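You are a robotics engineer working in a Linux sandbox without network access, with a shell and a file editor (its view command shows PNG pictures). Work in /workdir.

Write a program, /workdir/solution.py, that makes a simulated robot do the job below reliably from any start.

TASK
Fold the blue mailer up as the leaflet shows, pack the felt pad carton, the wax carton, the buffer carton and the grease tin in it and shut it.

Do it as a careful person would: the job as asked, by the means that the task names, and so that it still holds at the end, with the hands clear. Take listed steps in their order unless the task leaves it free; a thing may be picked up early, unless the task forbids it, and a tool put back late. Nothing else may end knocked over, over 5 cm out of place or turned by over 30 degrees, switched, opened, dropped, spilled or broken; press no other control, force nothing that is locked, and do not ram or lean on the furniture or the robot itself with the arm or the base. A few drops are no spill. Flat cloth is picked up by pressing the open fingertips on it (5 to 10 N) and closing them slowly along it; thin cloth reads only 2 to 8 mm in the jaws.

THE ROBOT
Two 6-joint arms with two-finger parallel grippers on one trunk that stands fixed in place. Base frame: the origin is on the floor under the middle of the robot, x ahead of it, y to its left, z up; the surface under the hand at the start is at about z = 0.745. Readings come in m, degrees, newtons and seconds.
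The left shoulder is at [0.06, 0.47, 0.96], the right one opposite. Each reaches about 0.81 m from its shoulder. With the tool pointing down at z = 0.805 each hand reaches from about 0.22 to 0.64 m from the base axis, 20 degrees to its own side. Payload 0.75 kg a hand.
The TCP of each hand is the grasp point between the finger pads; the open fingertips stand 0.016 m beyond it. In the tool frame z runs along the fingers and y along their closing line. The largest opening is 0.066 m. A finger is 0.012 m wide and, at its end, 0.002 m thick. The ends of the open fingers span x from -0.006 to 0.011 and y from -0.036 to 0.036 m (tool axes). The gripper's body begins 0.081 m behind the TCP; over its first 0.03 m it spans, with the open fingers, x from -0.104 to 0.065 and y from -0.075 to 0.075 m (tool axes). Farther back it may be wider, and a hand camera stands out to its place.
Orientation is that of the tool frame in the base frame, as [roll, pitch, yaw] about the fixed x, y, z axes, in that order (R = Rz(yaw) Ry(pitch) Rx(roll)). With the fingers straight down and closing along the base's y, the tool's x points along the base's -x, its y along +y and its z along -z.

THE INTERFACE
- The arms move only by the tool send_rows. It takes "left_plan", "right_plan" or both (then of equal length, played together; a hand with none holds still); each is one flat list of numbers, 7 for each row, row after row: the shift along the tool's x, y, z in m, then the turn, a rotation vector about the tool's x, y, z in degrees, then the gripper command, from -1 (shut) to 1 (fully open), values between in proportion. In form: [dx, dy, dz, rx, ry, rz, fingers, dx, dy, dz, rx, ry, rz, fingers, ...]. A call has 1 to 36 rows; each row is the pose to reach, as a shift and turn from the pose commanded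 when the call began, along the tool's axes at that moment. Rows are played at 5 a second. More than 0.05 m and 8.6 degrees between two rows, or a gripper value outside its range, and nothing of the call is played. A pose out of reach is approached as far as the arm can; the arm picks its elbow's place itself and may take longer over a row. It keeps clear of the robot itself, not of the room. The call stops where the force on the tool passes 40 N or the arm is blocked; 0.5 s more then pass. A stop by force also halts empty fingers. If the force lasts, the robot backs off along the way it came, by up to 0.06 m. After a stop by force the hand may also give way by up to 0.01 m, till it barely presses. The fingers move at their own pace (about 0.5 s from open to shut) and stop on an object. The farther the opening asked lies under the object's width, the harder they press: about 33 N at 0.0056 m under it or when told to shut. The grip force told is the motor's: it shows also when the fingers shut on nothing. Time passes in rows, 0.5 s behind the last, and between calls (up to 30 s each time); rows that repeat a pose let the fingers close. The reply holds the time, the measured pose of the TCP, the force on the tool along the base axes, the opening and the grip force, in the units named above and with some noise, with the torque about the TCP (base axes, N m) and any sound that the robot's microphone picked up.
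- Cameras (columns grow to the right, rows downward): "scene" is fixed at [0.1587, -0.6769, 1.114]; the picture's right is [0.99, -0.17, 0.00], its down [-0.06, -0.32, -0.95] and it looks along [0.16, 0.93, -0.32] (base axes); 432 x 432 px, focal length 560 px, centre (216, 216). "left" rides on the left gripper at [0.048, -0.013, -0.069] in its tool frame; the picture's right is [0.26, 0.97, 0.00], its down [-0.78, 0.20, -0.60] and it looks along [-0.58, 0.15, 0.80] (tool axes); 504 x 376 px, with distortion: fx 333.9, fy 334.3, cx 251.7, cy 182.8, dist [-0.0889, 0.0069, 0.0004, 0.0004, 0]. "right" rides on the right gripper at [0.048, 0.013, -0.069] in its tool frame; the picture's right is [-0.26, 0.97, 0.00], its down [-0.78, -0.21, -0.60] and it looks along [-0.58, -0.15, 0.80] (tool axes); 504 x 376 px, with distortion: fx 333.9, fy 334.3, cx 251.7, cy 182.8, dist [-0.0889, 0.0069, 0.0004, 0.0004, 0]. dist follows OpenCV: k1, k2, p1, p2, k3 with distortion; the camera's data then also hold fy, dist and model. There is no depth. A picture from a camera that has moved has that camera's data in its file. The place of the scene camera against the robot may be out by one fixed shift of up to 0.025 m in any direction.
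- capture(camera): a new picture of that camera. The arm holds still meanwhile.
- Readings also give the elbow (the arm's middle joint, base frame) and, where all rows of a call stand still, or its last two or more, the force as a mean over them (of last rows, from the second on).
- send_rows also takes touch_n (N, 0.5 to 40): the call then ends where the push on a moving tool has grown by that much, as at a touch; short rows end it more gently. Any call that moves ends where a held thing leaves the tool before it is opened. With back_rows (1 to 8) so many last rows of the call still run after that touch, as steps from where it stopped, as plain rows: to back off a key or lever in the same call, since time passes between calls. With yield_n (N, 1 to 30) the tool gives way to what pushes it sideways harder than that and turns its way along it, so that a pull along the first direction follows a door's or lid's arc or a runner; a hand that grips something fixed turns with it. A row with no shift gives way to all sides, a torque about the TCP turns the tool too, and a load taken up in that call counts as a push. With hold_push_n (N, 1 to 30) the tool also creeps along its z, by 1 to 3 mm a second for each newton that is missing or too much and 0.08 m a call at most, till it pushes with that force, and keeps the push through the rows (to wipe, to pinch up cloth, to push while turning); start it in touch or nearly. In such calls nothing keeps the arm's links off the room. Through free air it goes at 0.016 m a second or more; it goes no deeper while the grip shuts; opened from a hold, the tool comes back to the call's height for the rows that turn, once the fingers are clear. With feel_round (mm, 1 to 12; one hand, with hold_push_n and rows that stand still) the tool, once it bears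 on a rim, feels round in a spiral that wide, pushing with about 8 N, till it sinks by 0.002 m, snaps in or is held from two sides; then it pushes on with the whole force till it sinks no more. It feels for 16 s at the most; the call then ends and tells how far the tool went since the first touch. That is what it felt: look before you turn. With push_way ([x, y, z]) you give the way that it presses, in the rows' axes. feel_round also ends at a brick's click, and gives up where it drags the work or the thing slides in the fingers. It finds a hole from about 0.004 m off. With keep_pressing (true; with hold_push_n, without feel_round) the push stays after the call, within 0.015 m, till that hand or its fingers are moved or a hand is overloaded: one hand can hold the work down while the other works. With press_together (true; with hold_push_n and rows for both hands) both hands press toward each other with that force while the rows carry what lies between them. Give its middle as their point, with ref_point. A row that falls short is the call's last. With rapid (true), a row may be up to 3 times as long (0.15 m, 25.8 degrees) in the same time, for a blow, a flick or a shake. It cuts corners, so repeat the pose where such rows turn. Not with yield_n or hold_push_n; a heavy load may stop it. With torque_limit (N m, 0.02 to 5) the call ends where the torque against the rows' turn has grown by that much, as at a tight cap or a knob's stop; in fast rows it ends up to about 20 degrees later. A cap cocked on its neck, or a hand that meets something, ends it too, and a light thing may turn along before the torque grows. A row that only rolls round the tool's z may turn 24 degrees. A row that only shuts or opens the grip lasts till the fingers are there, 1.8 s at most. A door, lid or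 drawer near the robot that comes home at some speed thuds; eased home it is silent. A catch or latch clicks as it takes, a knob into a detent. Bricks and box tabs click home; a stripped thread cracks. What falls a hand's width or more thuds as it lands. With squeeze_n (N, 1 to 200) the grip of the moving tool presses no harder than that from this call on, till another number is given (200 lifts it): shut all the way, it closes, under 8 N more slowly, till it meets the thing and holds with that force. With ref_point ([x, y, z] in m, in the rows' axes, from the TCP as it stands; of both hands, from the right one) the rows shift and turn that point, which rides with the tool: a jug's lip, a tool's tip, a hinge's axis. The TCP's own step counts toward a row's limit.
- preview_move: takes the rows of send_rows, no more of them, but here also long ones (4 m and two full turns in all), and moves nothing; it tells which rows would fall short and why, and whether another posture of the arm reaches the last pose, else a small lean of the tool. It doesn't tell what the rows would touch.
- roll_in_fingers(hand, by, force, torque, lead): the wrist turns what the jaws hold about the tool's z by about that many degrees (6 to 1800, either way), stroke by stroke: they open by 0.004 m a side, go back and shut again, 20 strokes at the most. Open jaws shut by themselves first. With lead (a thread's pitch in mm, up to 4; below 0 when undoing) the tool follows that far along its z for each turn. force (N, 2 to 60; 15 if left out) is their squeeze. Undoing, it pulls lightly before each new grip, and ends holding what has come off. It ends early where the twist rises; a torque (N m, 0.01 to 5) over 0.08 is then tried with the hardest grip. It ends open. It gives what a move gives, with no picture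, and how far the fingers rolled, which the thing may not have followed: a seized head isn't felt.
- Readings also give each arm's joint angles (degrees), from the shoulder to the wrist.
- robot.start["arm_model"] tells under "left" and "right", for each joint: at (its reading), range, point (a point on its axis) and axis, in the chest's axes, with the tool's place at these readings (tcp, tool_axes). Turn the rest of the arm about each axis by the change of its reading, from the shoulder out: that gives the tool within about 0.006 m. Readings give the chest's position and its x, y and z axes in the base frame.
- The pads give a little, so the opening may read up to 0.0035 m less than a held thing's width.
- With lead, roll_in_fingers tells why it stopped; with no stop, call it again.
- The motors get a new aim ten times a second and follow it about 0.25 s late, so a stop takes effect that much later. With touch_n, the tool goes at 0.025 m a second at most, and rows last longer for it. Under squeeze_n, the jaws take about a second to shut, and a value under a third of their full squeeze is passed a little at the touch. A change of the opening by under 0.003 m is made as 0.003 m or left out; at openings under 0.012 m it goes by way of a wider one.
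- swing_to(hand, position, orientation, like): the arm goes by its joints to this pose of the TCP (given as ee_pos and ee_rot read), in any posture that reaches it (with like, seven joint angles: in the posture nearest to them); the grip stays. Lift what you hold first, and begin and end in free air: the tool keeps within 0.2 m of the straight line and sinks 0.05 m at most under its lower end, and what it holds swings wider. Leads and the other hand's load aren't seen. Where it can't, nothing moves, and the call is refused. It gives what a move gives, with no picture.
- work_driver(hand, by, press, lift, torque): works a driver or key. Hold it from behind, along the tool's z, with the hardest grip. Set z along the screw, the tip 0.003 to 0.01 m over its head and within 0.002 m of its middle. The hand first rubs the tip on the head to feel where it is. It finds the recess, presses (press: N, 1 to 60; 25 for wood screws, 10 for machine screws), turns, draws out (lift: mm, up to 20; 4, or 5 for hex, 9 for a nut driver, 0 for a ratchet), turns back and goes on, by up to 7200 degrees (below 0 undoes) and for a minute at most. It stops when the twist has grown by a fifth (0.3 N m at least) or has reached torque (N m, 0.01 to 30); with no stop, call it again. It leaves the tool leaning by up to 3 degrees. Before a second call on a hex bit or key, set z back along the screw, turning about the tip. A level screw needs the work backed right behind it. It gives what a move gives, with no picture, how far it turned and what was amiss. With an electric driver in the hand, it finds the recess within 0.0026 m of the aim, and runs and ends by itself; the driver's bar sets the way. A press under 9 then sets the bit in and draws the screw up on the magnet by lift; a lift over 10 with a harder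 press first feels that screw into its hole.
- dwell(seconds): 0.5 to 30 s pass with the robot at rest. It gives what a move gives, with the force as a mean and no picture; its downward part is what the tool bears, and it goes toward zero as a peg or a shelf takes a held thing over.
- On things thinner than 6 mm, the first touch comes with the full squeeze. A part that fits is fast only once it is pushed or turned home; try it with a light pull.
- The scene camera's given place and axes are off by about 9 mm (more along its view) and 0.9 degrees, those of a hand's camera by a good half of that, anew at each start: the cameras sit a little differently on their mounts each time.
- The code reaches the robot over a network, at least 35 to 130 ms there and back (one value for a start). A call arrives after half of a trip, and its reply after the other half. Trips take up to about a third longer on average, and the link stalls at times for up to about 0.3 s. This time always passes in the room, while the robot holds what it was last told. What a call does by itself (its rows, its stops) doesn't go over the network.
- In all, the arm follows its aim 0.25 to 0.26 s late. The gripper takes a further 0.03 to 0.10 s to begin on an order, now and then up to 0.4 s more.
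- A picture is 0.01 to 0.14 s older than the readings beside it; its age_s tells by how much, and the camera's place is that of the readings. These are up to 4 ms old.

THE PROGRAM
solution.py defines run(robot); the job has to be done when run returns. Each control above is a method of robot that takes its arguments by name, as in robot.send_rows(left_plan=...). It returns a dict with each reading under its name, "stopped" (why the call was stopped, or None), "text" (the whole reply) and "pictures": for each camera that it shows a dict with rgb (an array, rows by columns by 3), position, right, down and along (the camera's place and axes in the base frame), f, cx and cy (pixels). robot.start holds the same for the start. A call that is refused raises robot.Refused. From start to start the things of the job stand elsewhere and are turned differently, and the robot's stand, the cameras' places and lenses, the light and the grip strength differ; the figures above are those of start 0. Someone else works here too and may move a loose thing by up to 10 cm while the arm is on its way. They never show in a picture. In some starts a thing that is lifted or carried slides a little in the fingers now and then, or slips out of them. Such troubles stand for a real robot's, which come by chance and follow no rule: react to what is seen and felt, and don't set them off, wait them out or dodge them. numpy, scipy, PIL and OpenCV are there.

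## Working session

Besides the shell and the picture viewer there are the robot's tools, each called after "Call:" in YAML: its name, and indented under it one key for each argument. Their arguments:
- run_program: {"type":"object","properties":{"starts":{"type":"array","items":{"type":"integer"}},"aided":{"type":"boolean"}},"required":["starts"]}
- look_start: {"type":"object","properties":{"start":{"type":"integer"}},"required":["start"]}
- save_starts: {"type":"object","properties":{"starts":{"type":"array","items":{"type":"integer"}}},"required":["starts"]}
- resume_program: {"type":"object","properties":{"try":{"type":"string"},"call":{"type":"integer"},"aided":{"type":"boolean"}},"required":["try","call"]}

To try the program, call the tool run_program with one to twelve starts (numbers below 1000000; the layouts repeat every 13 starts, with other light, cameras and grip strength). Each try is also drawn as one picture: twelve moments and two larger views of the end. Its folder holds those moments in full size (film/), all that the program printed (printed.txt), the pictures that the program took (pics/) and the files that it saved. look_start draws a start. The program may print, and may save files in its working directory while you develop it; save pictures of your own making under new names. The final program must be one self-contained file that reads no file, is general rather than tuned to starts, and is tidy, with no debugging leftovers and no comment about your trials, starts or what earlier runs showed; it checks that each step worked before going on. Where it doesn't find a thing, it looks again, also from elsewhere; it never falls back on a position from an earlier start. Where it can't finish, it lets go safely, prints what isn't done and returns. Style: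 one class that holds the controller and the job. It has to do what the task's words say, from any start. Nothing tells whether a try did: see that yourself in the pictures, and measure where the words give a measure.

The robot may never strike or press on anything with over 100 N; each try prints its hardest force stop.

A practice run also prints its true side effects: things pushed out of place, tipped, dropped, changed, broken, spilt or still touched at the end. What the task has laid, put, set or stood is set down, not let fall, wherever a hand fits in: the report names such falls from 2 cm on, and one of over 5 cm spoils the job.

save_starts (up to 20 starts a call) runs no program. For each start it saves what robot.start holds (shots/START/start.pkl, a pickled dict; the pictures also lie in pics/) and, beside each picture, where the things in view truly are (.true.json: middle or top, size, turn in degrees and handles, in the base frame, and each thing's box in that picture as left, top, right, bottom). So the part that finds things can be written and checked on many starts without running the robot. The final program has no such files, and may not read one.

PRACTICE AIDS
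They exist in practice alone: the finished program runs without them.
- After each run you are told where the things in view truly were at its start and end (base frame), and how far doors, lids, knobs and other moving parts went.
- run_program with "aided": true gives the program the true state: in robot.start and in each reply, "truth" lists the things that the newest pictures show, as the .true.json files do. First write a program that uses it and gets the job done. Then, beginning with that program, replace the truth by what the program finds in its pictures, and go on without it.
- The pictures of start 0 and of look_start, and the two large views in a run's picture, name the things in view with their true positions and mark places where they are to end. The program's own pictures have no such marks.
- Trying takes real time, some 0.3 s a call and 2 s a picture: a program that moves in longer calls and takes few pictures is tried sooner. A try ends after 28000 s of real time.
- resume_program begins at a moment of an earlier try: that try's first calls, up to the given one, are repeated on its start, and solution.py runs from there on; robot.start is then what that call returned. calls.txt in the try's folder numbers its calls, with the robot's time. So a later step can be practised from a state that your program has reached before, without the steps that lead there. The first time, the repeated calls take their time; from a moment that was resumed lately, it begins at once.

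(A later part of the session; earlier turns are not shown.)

Call:
resume_program:
  try: "096_start6"
  call: 170
  aided: true

```text
start 6: the program ran to its end; ended at 617 s after 166 calls; force stops 0; side effects: spares kit was pushed out of place; picture: runs/097_start6/film.png
truly, at the start (base frame, m): blue mailer middle [0.36, 0.341, 0.746], turned -64.0 degrees; felt pad carton middle [0.549, -0.035, 0.763], turned -101.0 degrees; blue mailer inside top [0.364, 0.343, 0.748], turned -64.0 degrees; wax carton middle [0.483, -0.021, 0.763], turned -101.0 degrees; buffer carton middle [0.418, -0.008, 0.763], turned -101.0 degrees; grease tin middle [0.341, -0.036, 0.763], turned -101.0 degrees; spares board middle [0.453, -0.015, 0.749], turned -101.0 degrees; blue mailer right inner wall middle [0.453, 0.156, 0.746], turned to 0.0 degrees (shut 90.0, open 0.0); blue mailer right front ear middle [0.334, 0.186, 0.746], turned to -0.0 degrees (shut 90.0, open 0.0); blue mailer front wall middle [0.276, 0.3, 0.746], turned to 0.0 degrees (shut 90.0, open 0.0); blue mailer right wall top middle [0.437, 0.188, 0.746], turned to 0.0 degrees (shut 90.0, open 0.0); blue mailer back wall middle [0.444, 0.383, 0.746], turned to -0.0 degrees (shut 90.0, open 0.0); blue mailer left outer wall middle [0.299, 0.463, 0.746], turned to 0.0 degrees (shut 90.0, open 0.0); blue mailer right outer wall middle [0.421, 0.22, 0.746], turned to 0.0 degrees (shut 90.0, open 0.0); blue mailer left front ear middle [0.22, 0.414, 0.746], turned to -0.0 degrees (shut 90.0, open 0.0); blue mailer left back ear middle [0.386, 0.497, 0.746], turned to 0.0 degrees (shut 90.0, open 0.0)
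truly, at the end (base frame, m): blue mailer middle [0.365, 0.178, 0.747], turned -36.0 degrees; felt pad carton middle [0.556, -0.209, 0.763], turned -98.0 degrees; blue mailer inside top [0.368, 0.181, 0.748], turned -36.0 degrees; wax carton middle [0.488, -0.199, 0.763], turned -98.0 degrees; buffer carton middle [0.423, -0.19, 0.763], turned -98.0 degrees; grease tin middle [0.347, -0.218, 0.763], turned -98.0 degrees; blue mailer left lid wing middle [0.364, 0.376, 0.826], turned to 1.1 degrees (shut 90.0, open 0.0); blue mailer right front ear middle [0.415, 0.029, 0.749], turned to 3.9 degrees (shut 90.0, open 0.0); blue mailer left back ear middle [0.31, 0.317, 0.774], turned to 19.0 degrees (shut 90.0, open 0.0); blue mailer right outer wall middle [0.476, 0.099, 0.748], turned to 3.1 degrees (shut 90.0, open 0.0); blue mailer front wall middle [0.311, 0.102, 0.747], turned to 0.4 degrees (shut 90.0, open 0.0); blue mailer right wall top middle [0.505, 0.078, 0.75], turned to -0.0 degrees (shut 90.0, open 0.0); blue mailer right back ear middle [0.519, 0.174, 0.766], turned to 0.4 degrees (shut 90.0, open 0.0); blue mailer left inner wall middle [0.197, 0.299, 0.747], turned to 0.4 degrees (shut 90.0, open 0.0); blue mailer right inner wall middle [0.534, 0.058, 0.752], turned to -0.0 degrees (shut 90.0, open 0.0); blue mailer left wall top middle [0.226, 0.278, 0.747], turned to 0.6 degrees (shut 90.0, open 0.0)
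truly, parts that move: blue mailer right inner wall turns from 90 (shut) to 0 (open) degrees: 0 at the start, 0 to 0 on the way, -0 at the end; blue mailer right front ear turns from 90 (shut) to 0 (open) degrees: -0 at the start, -0 to 17.1 on the way, 3.9 at the end; blue mailer front wall turns from 90 (shut) to 0 (open) degrees: 0 at the start, 0 to 2.8 on the way, 0.4 at the end; blue mailer right wall top turns from 90 (shut) to 0 (open) degrees: 0 at the start, 0 to 0 on the way, -0 at the end; blue mailer back wall turns from 90 (shut) to 0 (open) degrees: -0 at the start, -0 to 96.2 on the way, 38.7 at the end; blue mailer left outer wall turns from 90 (shut) to 0 (open) degrees: 0 at the start, -17.8 to 0 on the way, -0.7 at the end; blue mailer right outer wall turns from 90 (shut) to 0 (open) degrees: 0 at the start, 0 to 17.3 on the way, 3.1 at the end; blue mailer left front ear turns from 90 (shut) to 0 (open) degrees: -0 at the start, -0 to 0.1 on the way, 0.1 at the end
er 0.7 l 120,74,31 e 6,13,-1 F -3,5,-1 w66.0 
2 l 110,80,59 e 4,11,-2 F 2,3,-1 w66.0  M388,214,6 t6 lbe=20 row=6 rfe=6 bw=12 rbe=5
4 l 80,85,74 e 6,13,-5 F 12,5,-13 w66.0  M383,216,9 t12 row=12 rfe=11 low=-10 fw=3 lwt=-2 rbe=10
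6 l 44,104,70 e 5,20,-6 F 14,9,-12 w66.0  M373,218,14 t18 row=17 low=-18 rfe=17 liw=-1 bw=9
8 l 10,99,54 e 3,15,-4 F 7,10,-0 w66.0  M358,222,21 t9 row=9 low=-7 rfe=8 bw=65 rbe=-6
10 l 58,76,75 e -0,2,-2 F -3,1,3 w66.0  M368,220,16 t2 lbe=14 lw=7 row=2 rfe=4 bw=52 fw=1 rbe=-0 low=-4
11 l 84,75,68 e -1,3,-1 F -7,2,3 w66.0  M374,218,13 bw=40 low=-0
@385 obs0 0.10 371,223,16 e0,4,1 bw=22 lbe=15? rfe=0(4)
== 0 back wall up @385
@399.3 under 0.7 l 116,63,36 e 2,1,3 F -6,3,3 w66.0  M371,219,15 lbe=21 lw=1 bw=23
@415 obs1 0.11 364,223,19 e0,3,0 bw=41 lbe=19? rfe=0(4)
@424 obs2 0.12 363,222,19 e-1,2,-0 rfe=0(4)
@429 obs3 0.10 363,222,19 e-1,2,0 rfe=0(4)
@434 obs4 0.11 363,223,19 e-1,4,0 rfe=0(4)
@455.8 at 120 l 28,72,56 e -10,1,4 F 10,-0,-3 w0.0  M344,225,30 bw=96 lbe=19
@461.0 at 150 l 1,74,20 e -12,4,-7 F -0,1,-5 w0.0  M284,164,52 bw=54
@473 obs5 0.41 333,203,56 e49,40,4 bw=54(44) lbe=70(19)
@482 obs6 0.12 283,166,52 e-1,3,-0 bw=44 lbe=39(19)
@500 obs7 0.10 365,180,55 e-0,2,1 bw=39 lbe=38(19)
back wall up: the left arm was stopped: out of reach
   at raise_wall:1386 shift_blank:1360 turn_blank:932 touch_table:938 travel:479 play:1587 play:313
@523 obs8 0.10 365,180,55 e-0,2,1 bw=39? lbe=20
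back wall up: the left arm was stopped: out of reach
   at raise_wall:1386 shift_blank:1360 turn_blank:932 touch_table:938 travel:479 play:1587 play:313
@542 obs9 0.11 365,180,55 e-0,2,1 bw=39? lbe=20
back wall up: the left arm was stopped: out of reach
   at raise_wall:1386 shift_blank:1360 turn_blank:932 touch_table:938 travel:479 play:1587 play:313
@560 obs10 0.11 365,180,55 e-0,2,1 bw=39? lbe=20
back wall up: the left arm was stopped: out of reach
   at raise_wall:1386 shift_blank:1360 turn_blank:932 touch_table:938 travel:479 play:1587 play:313
@579 obs11 0.10 365,180,55 e-0,2,1 bw=39? lbe=20
back wall up: the left arm was stopped: out of reach
   at raise_wall:1386 shift_blank:1360 turn_blank:932 touch_table:938 travel:479 play:1587 play:313
@597 obs12 0.10 365,180,55 e-0,2,1 bw=39? lbe=20
back wall up: the left arm was stopped: out of reach
   at raise_wall:1386 shift_blank:1360 turn_blank:932 touch_table:938 travel:479 play:1587 play:313
@616 obs13 0.11 365,180,55 e-0,2,1 bw=39? lbe=20
ERR it did not get the back wall up
 M365,178,54 liw=0 lwt=1
```

```bash
cd /workdir; ls runs/097_start6/film | head -20; cat dev/e15.py | head -60; cat dev/sheet.py
```

```text
00_292s.png
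01_329s.png
02_368s.png
03_409s.png
04_424s.png
05_434s.png
06_473s.png
07_500s.png
08_542s.png
09_579s.png
10_616s.png
11_617s.png
def exp(d):
    np.set_printoptions(suppress=True)
    c=Ctl(d); h='left'
    c.swing(h,W(90,165,110),ori(-90,7,-90))
    hold(c,'right',(-70,-60),ori(70,35,0),N=30); d.cap('scene'); d.cap('left'); resync(d)
    for k in range(3):
        if pry(c,h,(90,157.3),-90,57,-90,'left back ear',N=6,A=35)>5: break
        resync(d)
    c.show(h); resync(d)
    def Rf(th): n,rad,_=bw(th,0,0); return face(np.interp(th,[0,45,90,135],[-90,-95,-100,-90]),np.interp(th,[0,40],[56,64]),n,rad)
    R=Rf(0); T=tipof(np.sign(-R[2,1]),1)
    c.go(h,W(100,190,90),tip=T); c.swing(h,W(105,180,70),R,T); c.go(h,W(105,165,6),tip=T,hold=0); c.go(h,W(105,165,-2),F=[0,0,-2],tip=T,step=.004); z=tipm(c,h,T)[2]; c.show(h,T,'pre')
    for p in ((105,160,z+2),(108,120,z+2),(112,100,z+3),(118,78,z+7)): c.go(h,W(*p),F=[0,0,0],tip=T,step=.008,hold=0); c.show(h,T,'in')
    d.cap('scene'); a0=5
    for A in (30,60,90,110,125):
        c.move({h:[(bw(a,np.interp(a,[10,40],[58,72]),75)[2],Rf(a)) for a in range(a0+5,A+1,5)]},{h:T},hold=0); a0=A; c.show(h,T,A)
    d.cap('scene')
    c.move({h:[(bw(a,72,75)[2],Rf(a)) for a in range(115,44,-10)]},{h:T}); c.show(h,T,'rest'); d.cap('scene')
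import sys,pickle,cv2,numpy as np,glob
def sheet(run,sel=None,cols=3,scale=1.0,gamma=1.0,out='/tmp/a.png'):
    d=glob.glob(f'/workdir/runs/{int(run):03d}_*')[0]
    C=pickle.load(open(d+'/caps.pkl','rb'))
    idx=list(range(len(C))) if sel is None else sel
    ims=[]
    for i in idx:
        c=C[i]; im=c['pic']['rgb'][:,:,::-1]
        if c['cam']!='scene' and c['pic']['down'][2]>0: im=im[::-1,::-1]
        if c['cam']=='scene': im=cv2.resize(np.ascontiguousarray(im),(376,376),interpolation=cv2.INTER_AREA); im=np.pad(im,((0,0),(64,64),(0,0)))
        im=(255*(im/255.)**gamma).astype(np.uint8); im=cv2.resize(im,None,fx=scale,fy=scale,interpolation=cv2.INTER_CUBIC if scale>1 else cv2.INTER_AREA)
        cv2.putText(im,f"{i} {c['cam'][0]} {c['tag']}",(3,14),0,0.5,(0,255,255),1); ims.append(im)
    while len(ims)%cols: ims.append(np.zeros_like(ims[0]))
    cv2.imwrite(out,np.vstack([np.hstack(ims[r:r+cols]) for r in range(0,len(ims),cols)]))
if __name__=='__main__':
    a=sys.argv
    sel=None if len(a)<3 or a[2]=='all' else list(eval(a[2]))
    sheet(a[1],sel,int(a[3]) if len(a)>3 else 3,float(a[4]) if len(a)>4 else 1,float(a[5]) if len(a)>5 else 1)
```

View /workdir/runs/097_start6/film.png

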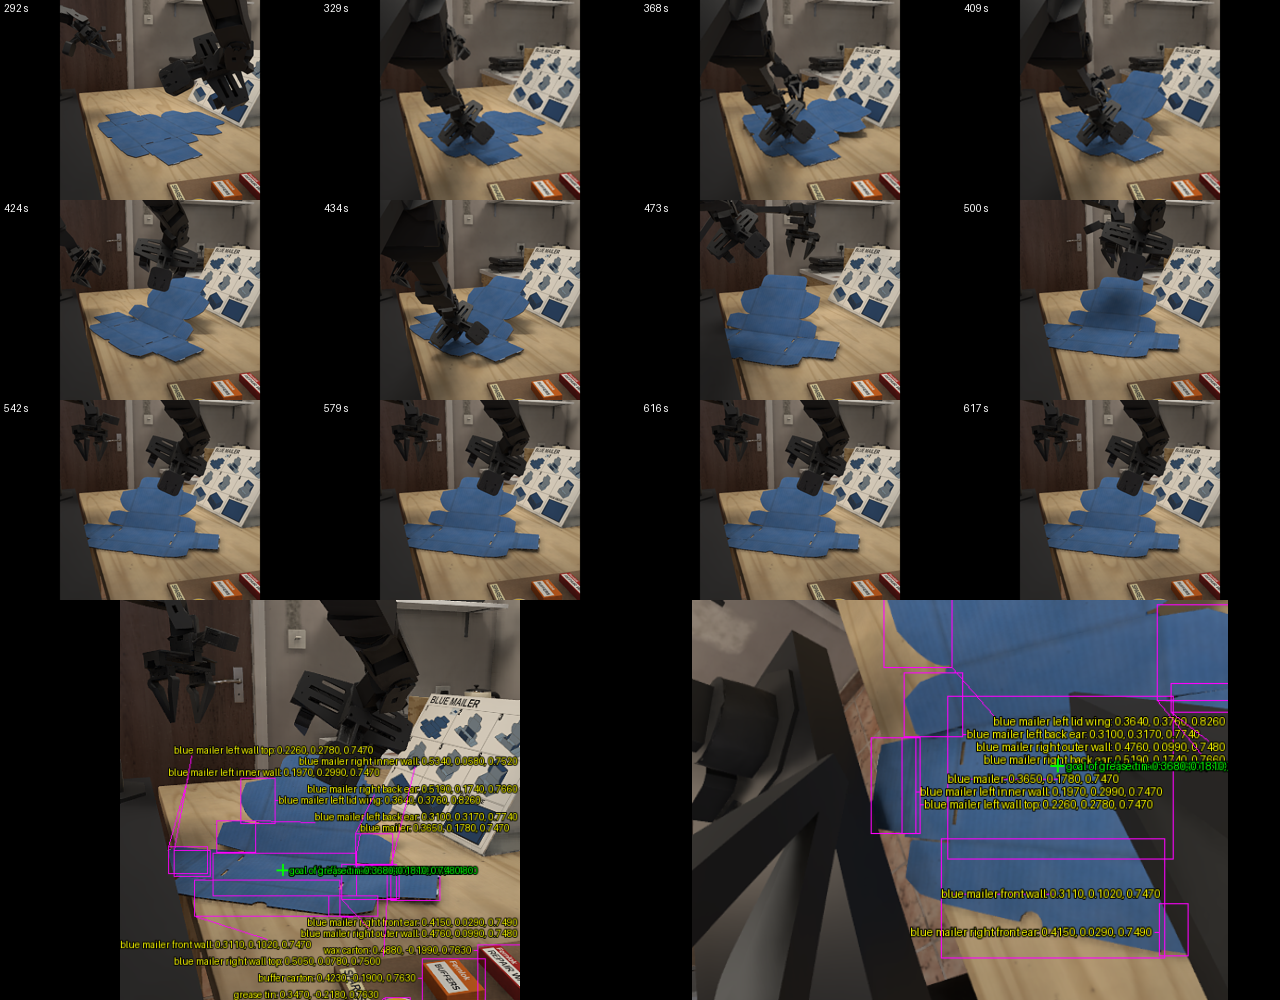

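```bash
cd /workdir; ls dev | tr '\n' ' '; for f in 16 17 18; do echo "--- e$f"; cut -c1-260 dev/e$f.py | head -30; done; tail -25 runs/032_*/printed.txt | cut -c1-150; tail -22 runs/039_*/printed.txt | cut -c1-150
```

```text
base.py cam.py ctl.py devx.py dry.py dry2.py e1.py e10.py e11.py e12.py e13.py e14.py e15.py e16.py e17.py e18.py e19.py e2.py e20.py e21.py e22.py e23.py e24.py e25.py e26.py e27.py e28.py e29.py e3.py e30.py e31.py e32.py e33.py e34.py e35.py e36.py e37.py e38.py e39.py e4.py e40.py e41.py e42.py e43.py e44.py e45.py e46.py e47.py e48.py e49.py e5.py e50.py e6.py e7.py e8.py e9.py ed.py ej.py errfit.py g1.py geo.py j.sh kin.py lay.py mk.sh mk2.sh obs.py old_job_66.py old_job_74.py old_job_92.py old_job_T.py old_job_fork.py old_job_splint.py outline.py outline2.py p.sh sheet.py srch.py sysid.py true4.py vis.py --- e16
def stage1(c):
    d=c.d; h='left'
    c.swing(h,W(90,165,110),ori(-90,7,-90))
    hold(c,'right',(-70,-60),ori(70,35,0),N=22); d.cap('scene'); resync(d)
    for k in range(3):
        if pry(c,h,(90,157.3),-90,57,-90,'left back ear',N=6,A=35)>5: break
        resync(d)
    resync(d)
    def Rf(th): n,rad,_=bw(th,0,0); return face(np.interp(th,[0,45,90,135],[-90,-95,-100,-90]),np.interp(th,[0,40],[56,64]),n,rad)
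    R=Rf(0); T=tipof(np.sign(-R[2,1]),1)
    c.go(h,W(100,190,90),tip=T); c.swing(h,W(105,180,70),R,T); c.go(h,W(105,165,6),tip=T,hold=0); c.go(h,W(105,165,-2),F=[0,0,-2],tip=T,step=.004); z=tipm(c,h,T)[2]
    c.move({h:[(W(*p),R,1,[0,0,0]) for p in ((105,160,z+2),(108,120,z+2),(112,100,z+3),(118,78,z+7))]},{h:T},step=.008,hold=0)
    c.move({h:[(bw(a,np.interp(a,[10,40],[58,72]),75)[2],Rf(a)) for a in range(10,126,5)]},{h:T},hold=0)
    c.move({h:[(bw(a,72,75)[2],Rf(a)) for a in range(115,44,-10)]},{h:T},hold=0)
    p,R=c.des[h]; c.go(h,p-R[:,2]*.11,tip=np.zeros(3)); c.show(h,T,'rest')
def R2(th): return ori(np.interp(th,[50,85],[-110,-148]),np.interp(th,[50,85,120,175],[62,52,45,28]),60)
def exp(d):
    np.set_printoptions(suppress=True)
    c=Ctl(d); h='left'; stage1(c); d.cap('scene'); resync(d)
    R=R2(50); p=bw(46,58,80)[2]
    c.move({h:[(p-R[:,2]*.12,R,-1),(p,R)]},hold=1); c.show(h,T0,'in')
    def way(a):
        n,rad,p=bw(a,np.interp(a,[90,120],[60,57]),np.interp(a,[55,85],[80,55])); f=max(0,min(a-58,.45*a+7.5))*.39/57.3/.06
        return (p,R2(a),-1,Md(n*f-rad*f*np.interp(a,[70,110,140,175],[0.3,.9,.6,.1])))
    for A in (70,90,105,120):
        c.move({h:[way(a) for a in (A-10,A-5,A)]},hold=1); c.show(h,T0,A)
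    d.cap('scene')
    p,R=c.des['right']; c.move({'right':[(p+[0,0,.006],R,1,[0,0,0]),(p+Md([-.02,-.07,.03]),),(p+Md([0,-.2,.12]),)]},{'right':np.zeros(3)}); c.show(h,T0,'alone')
    for A in (135,150,165,180):
        c.move({h:[way(a) for a in (A-10,A-5,A)]},hold=1); c.show(h,T0,A)
--- e17
def exp(d):
    np.set_printoptions(suppress=True)
    c=Ctl(d); h='left'; at(c,.370,.139,8,bw=80,lw=-31,lbe=-9,rbe=-11); d.cap('scene'); rehome(c,'left'); rehome(c,'right')
    via(c,h,[(150,260,150),(0,290,150)]); c.swing(h,W(-70,220,130),ori(0,2,90))
    Rh=ori(72,44,0)
    hold(c,'right',(-20,-50),Rh,N=12,g=-1); c.go('right',W(30,-55,3),step=.008); back(c,'right',.12,.05); d.cap('scene'); at(c,.400,.153,10); resync(d)
    via(c,h,[(-80,0,100)]); d.cap('left'); resync(d)
    for N,sq in ((14,5),(20,7)):
        if pry1(c,h,(-118,0),0,90,'front wall',N=N,sq=sq)>6: break
    d.cap('left'); resync(d); c.A.update(fw=12)
    via(c,h,[(-80,120,110)]); R=ori(0,22,180); T=np.array([-.004,0,.016]); v=0
    c.swing(h,W(-110,120,110),ori(0,15,90))
    hold(c,'right',(22,-80),ori(82,44,0),N=20,g=-1); resync(d)
    R=ori(0,15,90); v=-25
    def way(a):
        n,rad,p=wall(-1,a,np.interp(a,[10,50,90],[65,60,55]),v,np.interp(a,[10,50],[7,2])); f=max(0,min(a-12,.45*a+7.5))*.39/57.3/.055
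        return (p,R,.3,Md(n*f),dict(fw=max(a,12)))
    T=tipof(np.sign(-R[2,1]),.3)
    c.move({h:[(W(-135,v,70),R,.3),(W(-132,v,6),)]},{h:T}); a0=10
    for A in (30,60,90,120,135,145,155):
        c.move({h:[way(a) for a in range(a0+5,A+1,5)]},{h:T},hold=2); c.show(h,T,A); a0=A
    d.cap('scene')
    c.move({h:[way(a)[:3]+(way(a)[3]*max(0,a-80)/150,dict(fw=max(a,78))) for a in range(150,64,-5)]},{h:T},hold=1); c.show(h,T,'rest')
    c.go(h,W(-95,v,110),tip=T); back(c,'right',.08,.08); d.cap('scene'); print(ang(d.truth))
--- e18
def exp(d):
    np.set_printoptions(suppress=True)
    c=Ctl(d); h='left'; at(c,.395,.154,9,bw=77,lw=-31,lbe=-9,rbe=-11,fw=8.3); d.cap('scene'); resync(d); rehome(c,'left',.01); rehome(c,'right',.01)
    hold(c,'right',(22,-80),ori(82,44,0),N=20,g=-1); resync(d)
    R=ori(0,15,90); v=-25
    def way(a):
        n,rad,p=wall(-1,a,65 if a<69 else 57,v,1.5); f=max(0,min(a-8,.45*a+7.5))*.39/57.3/.06
        if a<69: p=p+Md([.36,0,-.93])*.008
        return (p,R,.3,Md(n*f),dict(fw=max(a,8)))
    T=tipof(np.sign(-R[2,1]),.3)
    c.move({h:[(W(-133,v,70),R,.3),(W(-131,v,8),),(W(-129,v,2),)]},{h:T}); c.settle(h); c.show(h,T); a0=5
    for A in (30,60,90,120,135,145,155):
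        c.move({h:[way(a) for a in range(a0+5,A+1,5)]},{h:T},hold=2); c.show(h,T,A); a0=A
    d.cap('scene')
    c.move({h:[way(a)[:3]+(way(a)[3]*max(0,a-80)/150,dict(fw=max(a,78))) for a in range(150,64,-5)]},{h:T},hold=1); c.show(h,T,'rest')
    c.go(h,W(-95,v,110),tip=T); back(c,'right',.08,.08); d.cap('scene'); print(ang(d.truth))
hold r [-72.3 -63.6   2.7] e [-2.3 -3.6 -0.3] F [ -7. -12.  27.] w 66.0  M[0.385, 0.152, 0.746] -84 t0 
left back ear z0 -1.5 adv 0.3 max 33.8 rest 11.5
rest l [121.5 173.7  97.1] e [-0.9  0.2 -2.1] F [-1. -1. -6.] w 66.0  M[0.393, 0.15, 0.747] -88 t0 rfe=1.4 lLw=1.4 row=0.7 lbe=9.6 lwt=1.1 
in l [107.1  87.6  43.9] e [3.8 7.6 2. ] F [4. 4. 4.] w 0.0  M[0.393, 0.15, 0.747] -88 t0 lbe=9.6 rfe=1.4 lLw=3.7 row=0.7 bw=61.9 L=0.7 lwt=1.1 
70 l [92.3 89.1 54.1] e [ 8.4 21.6 -3.1] F [-11.  10.  -1.] w 0.0  M[0.399, 0.146, 0.751] -91 t2 lbe=14.1 rfe=2.3 lLw=3.9 row=2.3 bw=69.9 lwt=1.1 L=-5
90 l [63.4 64.6 55.1] e [-0.1  9.6 -6.4] F [17. -1. -4.] w 0.0  M[0.405, 0.143, 0.748] -93 t1 rfe=1.3 lbe=14.1 lLw=-72.2 bw=111.2 row=1.1 low=-4 L=1.2
105 l [47.7 62.6 49.8] e [-0.6  7.6 -8.7] F [16. -4. -4.] w 0.0  M[0.404, 0.144, 0.747] -93 t0 rfe=1.4 lbe=1.3 lLw=-33.9 bw=124.7 row=0.7 L=-1.6 rLw=-
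120 l [41.1 63.5 45.8] e [ 6.4  8.5 -6.1] F [15. -2.  2.] w 0.0  M[0.403, 0.144, 0.747] -92 t0 rfe=1.4 lLw=-33.9 bw=131.3 row=0.7 L=-7.7 rLw=-14.5 lwt
alone l [32.3 59.2 45.6] e [-2.5  4.2 -6.2] F [ 6. -1.  2.] w 0.0  M[0.392, 0.141, 0.746] -88 t0 lbe=1 lLw=-33.8 bw=125.3 L=-0.7 lwt=0.9 liw=0.8 
135 l [24.  59.5 37.4] e [ 1.4  4.5 -5.8] F [11. -4.  4.] w 0.0  M[0.391, 0.141, 0.746] -88 t0 lbe=-1.7 bw=136.7 lLw=-33.8 lwt=0.9 liw=0.8 rLw=-1.8 
150 l [21.7 59.4 35. ] e [8.6 4.4 3.2] F [11. -1.  8.] w 0.0  M[0.391, 0.141, 0.746] -88 t0 lbe=-6.5 bw=140.2 lLw=-33.8 lwt=0.9 liw=0.8 
165 l [19.4 59.2 31.4] e [12.4  4.2 13.2] F [ 6.  2. 21.] w 0.0  M[0.391, 0.141, 0.746] -88 t0 lbe=-16.3 bw=144.5 lLw=-33.8 lwt=0.9 liw=0.8 
180 l [22.  57.3 25.5] e [17.5  2.3 22. ] F [ 0.  6. 38.] w 0.0  M[0.391, 0.141, 0.746] -88 t0 lbe=-26 bw=148.4 lLw=-33.8 lwt=0.9 liw=0.8 
150 l [14.2 56.6 31.1] e [ 1.   1.6 -0.7] F [-7.  4.  5.] w 0.0  M[0.382, 0.138, 0.746] -86 t0 lbe=-17.5 bw=141.4 lLw=-33.8 lwt=0.9 liw=0.8 rLw=-1.7 
120 l [32.6 56.6 50.9] e [-2.2  1.6 -1. ] F [-11.   4.   2.] w 0.0  M[0.37, 0.138, 0.746] -82 t0 lbe=-9.1 bw=96.6 lLw=-31.2 lwt=0.9 liw=0.8 
rest l [81.3 68.3 53.8] e [-2.6  0.8 -3.4] F [12. -3. -5.] w 0.0  M[0.37, 0.139, 0.746] -82 t0 lLw=-31.2 lbe=-9.1 bw=83.2 lwt=0.9 rfe=1.2 
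rest l [148.9 144.7 125.5] e [-1.4  2.7  1.7] F [-19.   1.   1.] w 0.0  M[0.37, 0.139, 0.746] -82 t0 lLw=-31.2 lbe=-9.1 rfe=1.2 rLw=-1.7 
hold r [ 19.1 -80.4   1.8] e [-2.9 -0.4 -1.2] F [-13. -11.  25.] w 0.0  M[0.395, 0.155, 0.746] 9 t0 rbe=-11.2 bw=76.9 rfe=1.1 rLw=-1.7 fw=8.3 
 l [-128.7  -24.3    1.8] e [ 0.3  0.7 -0.2] F [-1.  3.  3.] w 43.0  
30 l [-118.8  -22.3   21.2] e [-3.1  2.7 -4. ] F [-3.  1. -8.] w 43.5  M[0.396, 0.155, 0.747] 9 t0 fw=21.8 
60 l [-97.6 -24.2  47. ] e [-5.1  0.8 -2.6] F [-7.  3. -5.] w 43.9  M[0.397, 0.156, 0.746] 9 t0 fw=51.6 
90 l [-60.8 -24.7  58.8] e [2.2 0.3 0.3] F [-8.  8.  3.] w 43.5  M[0.398, 0.156, 0.746] 8 t0 fw=87.4 
120 l [-28.8 -25.1  51.5] e [ 5.4 -0.1 -0.1] F [-7.  6.  3.] w 43.3  fw=120.2 
135 l [-17.3 -25.1  42.8] e [ 5.  -0.1 -0.1] F [-7.  5.  5.] w 43.1  fw=134.5 rfe=-0.5 
145 l [-12.4 -25.3  37.1] e [ 3.3 -0.3  1.6] F [-8.  6. 11.] w 43.1  fw=141.8 rfe=-14 lfe=-14 
155 l [ -8.  -25.2  31. ] e [ 2.5 -0.2  4.1] F [-9.  9. 17.] w 43.0  fw=149.1 rfe=-33.9 lfe=-33.9 
rest l [-86.5 -24.   49.4] e [ 0.9  1.  -3. ] F [ 3. -8. -4.] w 43.0  fw=80.7 rfe=-16.6 lfe=-16.6 
 M[0.397, 0.155, 0.746] 8 t0
```

```bash
cd /workdir; cat dev/e49.py | cut -c1-220 | head -30; cat dev/ed.py; cat dev/dry2.py | head -50 | cut -c1-200
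```

```text
def exp(s): pass
def run(robot):
    s=Loose(robot); s.log=[]; s.loud=False; s.fake=True
    q0={h:s.joints[h].copy() for h in HANDS}
    s.obstacles={'goods':np.array([(x,y,TABLE+27) for x in range(250,600,12) for y in range(-300,-79,12)]),'board':np.array([(x,y,TABLE+9) for x in range(250,600,12) for y in (-72,-60)])}
    ch=s.choose
    def choose(h,st,*a,**k):
        w=ch(h,st,*a,**k)
        if len(st)==11:
            for x,g in zip(w,st): print('   ',x[4].round(),s.worst(h,x,g))
        return w
    s.choose=choose
    for x,y,hd in ((380,125,30),(380,125,20),(445,65,-20)):
        s.at(x,y,hd,fw=85,bw=82,lfe=80,rfe=80,lbe=80,rbe=80,row=40,rwt=0,riw=0); s.joints.update({h:q.copy() for h,q in q0.items()})
        def f():
            s.park('right'); s.clamp('left'); s.crease_side('right'); s.roll_side('right'); s.clamp_ear('left')
        print(x,y,hd,s.score(f,True),flush=True)
import re
class Ed:
    def __init__(s,p): s.p='/workdir/'+p; s.t=open(s.p).read()
    def __enter__(s): return s
    def __exit__(s,e,*a):
        if not e: open(s.p,'w').write(s.t)
    def sub(s,a,b):
        assert s.t.count(a)==1,(s.t.count(a),a)
        s.t=s.t.replace(a,b)
    def func(s,name,new):
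        m=re.search(r'(    @staticmethod\n)?    def %s\(.*?(?=\n    def |\n    @|\n    # ---|\Z)'%name,s.t,re.S)
        s.t=s.t[:m.start()]+(new.strip('\n')+'\n' if new else '')+s.t[m.end()+(0 if new else 1):]
import sys,pickle,runpy,os,glob,time; sys.path.insert(0,'/workdir/dev')
from kin import *
class Fake:
    class Refused(Exception): pass
    def __init__(s,n):
        s.start=pickle.load(open(f'/workdir/shots/{n}/start.pkl','rb'))
        if len(sys.argv)>2: s.start.update(pickle.load(open(glob.glob(f'/workdir/runs/{sys.argv[2]}/log.pkl' if '_' in sys.argv[2] else f'/workdir/runs/{int(sys.argv[2]):03d}_*/log.pkl')[0],'rb'))[-1]
        s.start['truth']=None; s.s=dict(s.start); s.c={h:[np.array(s.s[h+'_ee_pos']),RPY(s.s[h+'_ee_rot'])] for h in SH}; s.g={h:s.s[h+'_width']/.033-1 for h in SH}; s.rows=0
    def rep(s):
        for h in SH: s.s[h+'_ee_pos']=list(s.c[h][0]); s.s[h+'_ee_rot']=list(toRPY(s.c[h][1])); s.s[h+'_width']=(s.g[h]+1)*.033
        if hasattr(s,'owner'):
            for h in SH: s.s[h+'_joint angles']=list(np.insert(s.owner.joints[h],2,0))
        return dict(s.s,stopped=None,text='')
    def swing_to(s,hand,position,orientation,like=None): s.c[hand]=[np.array(position),RPY(orientation)]; return s.rep()
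    def send_rows(s,left_plan=None,right_plan=None,**k):
        for h,pl in (('left',left_plan),('right',right_plan)):
            if pl is None: continue
            a=np.array(pl).reshape(-1,7); assert len(a)<=36 and np.isfinite(a).all(); b=np.vstack([np.zeros(7),a]); assert np.linalg.norm(np.diff(b[:,:3],axis=0),axis=1).max()<=.05*(3 if k.get('rapid'
            r=Rot.from_rotvec(b[:,3:6],degrees=True); assert np.degrees((r[:-1].inv()*r[1:]).magnitude()).max()<8.6*(3 if k.get('rapid') else 1); assert abs(a[:,6]).max()<=1
            s.dv=max(getattr(s,'dv',0),np.linalg.norm(np.diff(b[:,3:6],axis=0),axis=1).max())
            p,R=s.c[h]; s.c[h]=[p+R@a[-1,:3],R@Rot.from_rotvec(a[-1,3:6],degrees=True).as_matrix()]; s.g[h]=a[-1,6]; s.rows+=len(a)+2.5
        return s.rep()
    def capture(s,camera): return {**s.rep(),'pictures':s.start['pictures']}
    def dwell(s,seconds): return s.rep()
if __name__=='__main__':
    os.chdir('/tmp'); t=time.time(); f=Fake(int(sys.argv[1])); runpy.run_path('/workdir/solution.py')['run'](f)
    print('dry ok: robot %.0f s, cpu %.1f s, max rotvec step %.1f'%(f.rows/5,time.time()-t,getattr(f,'dv',0)))
```

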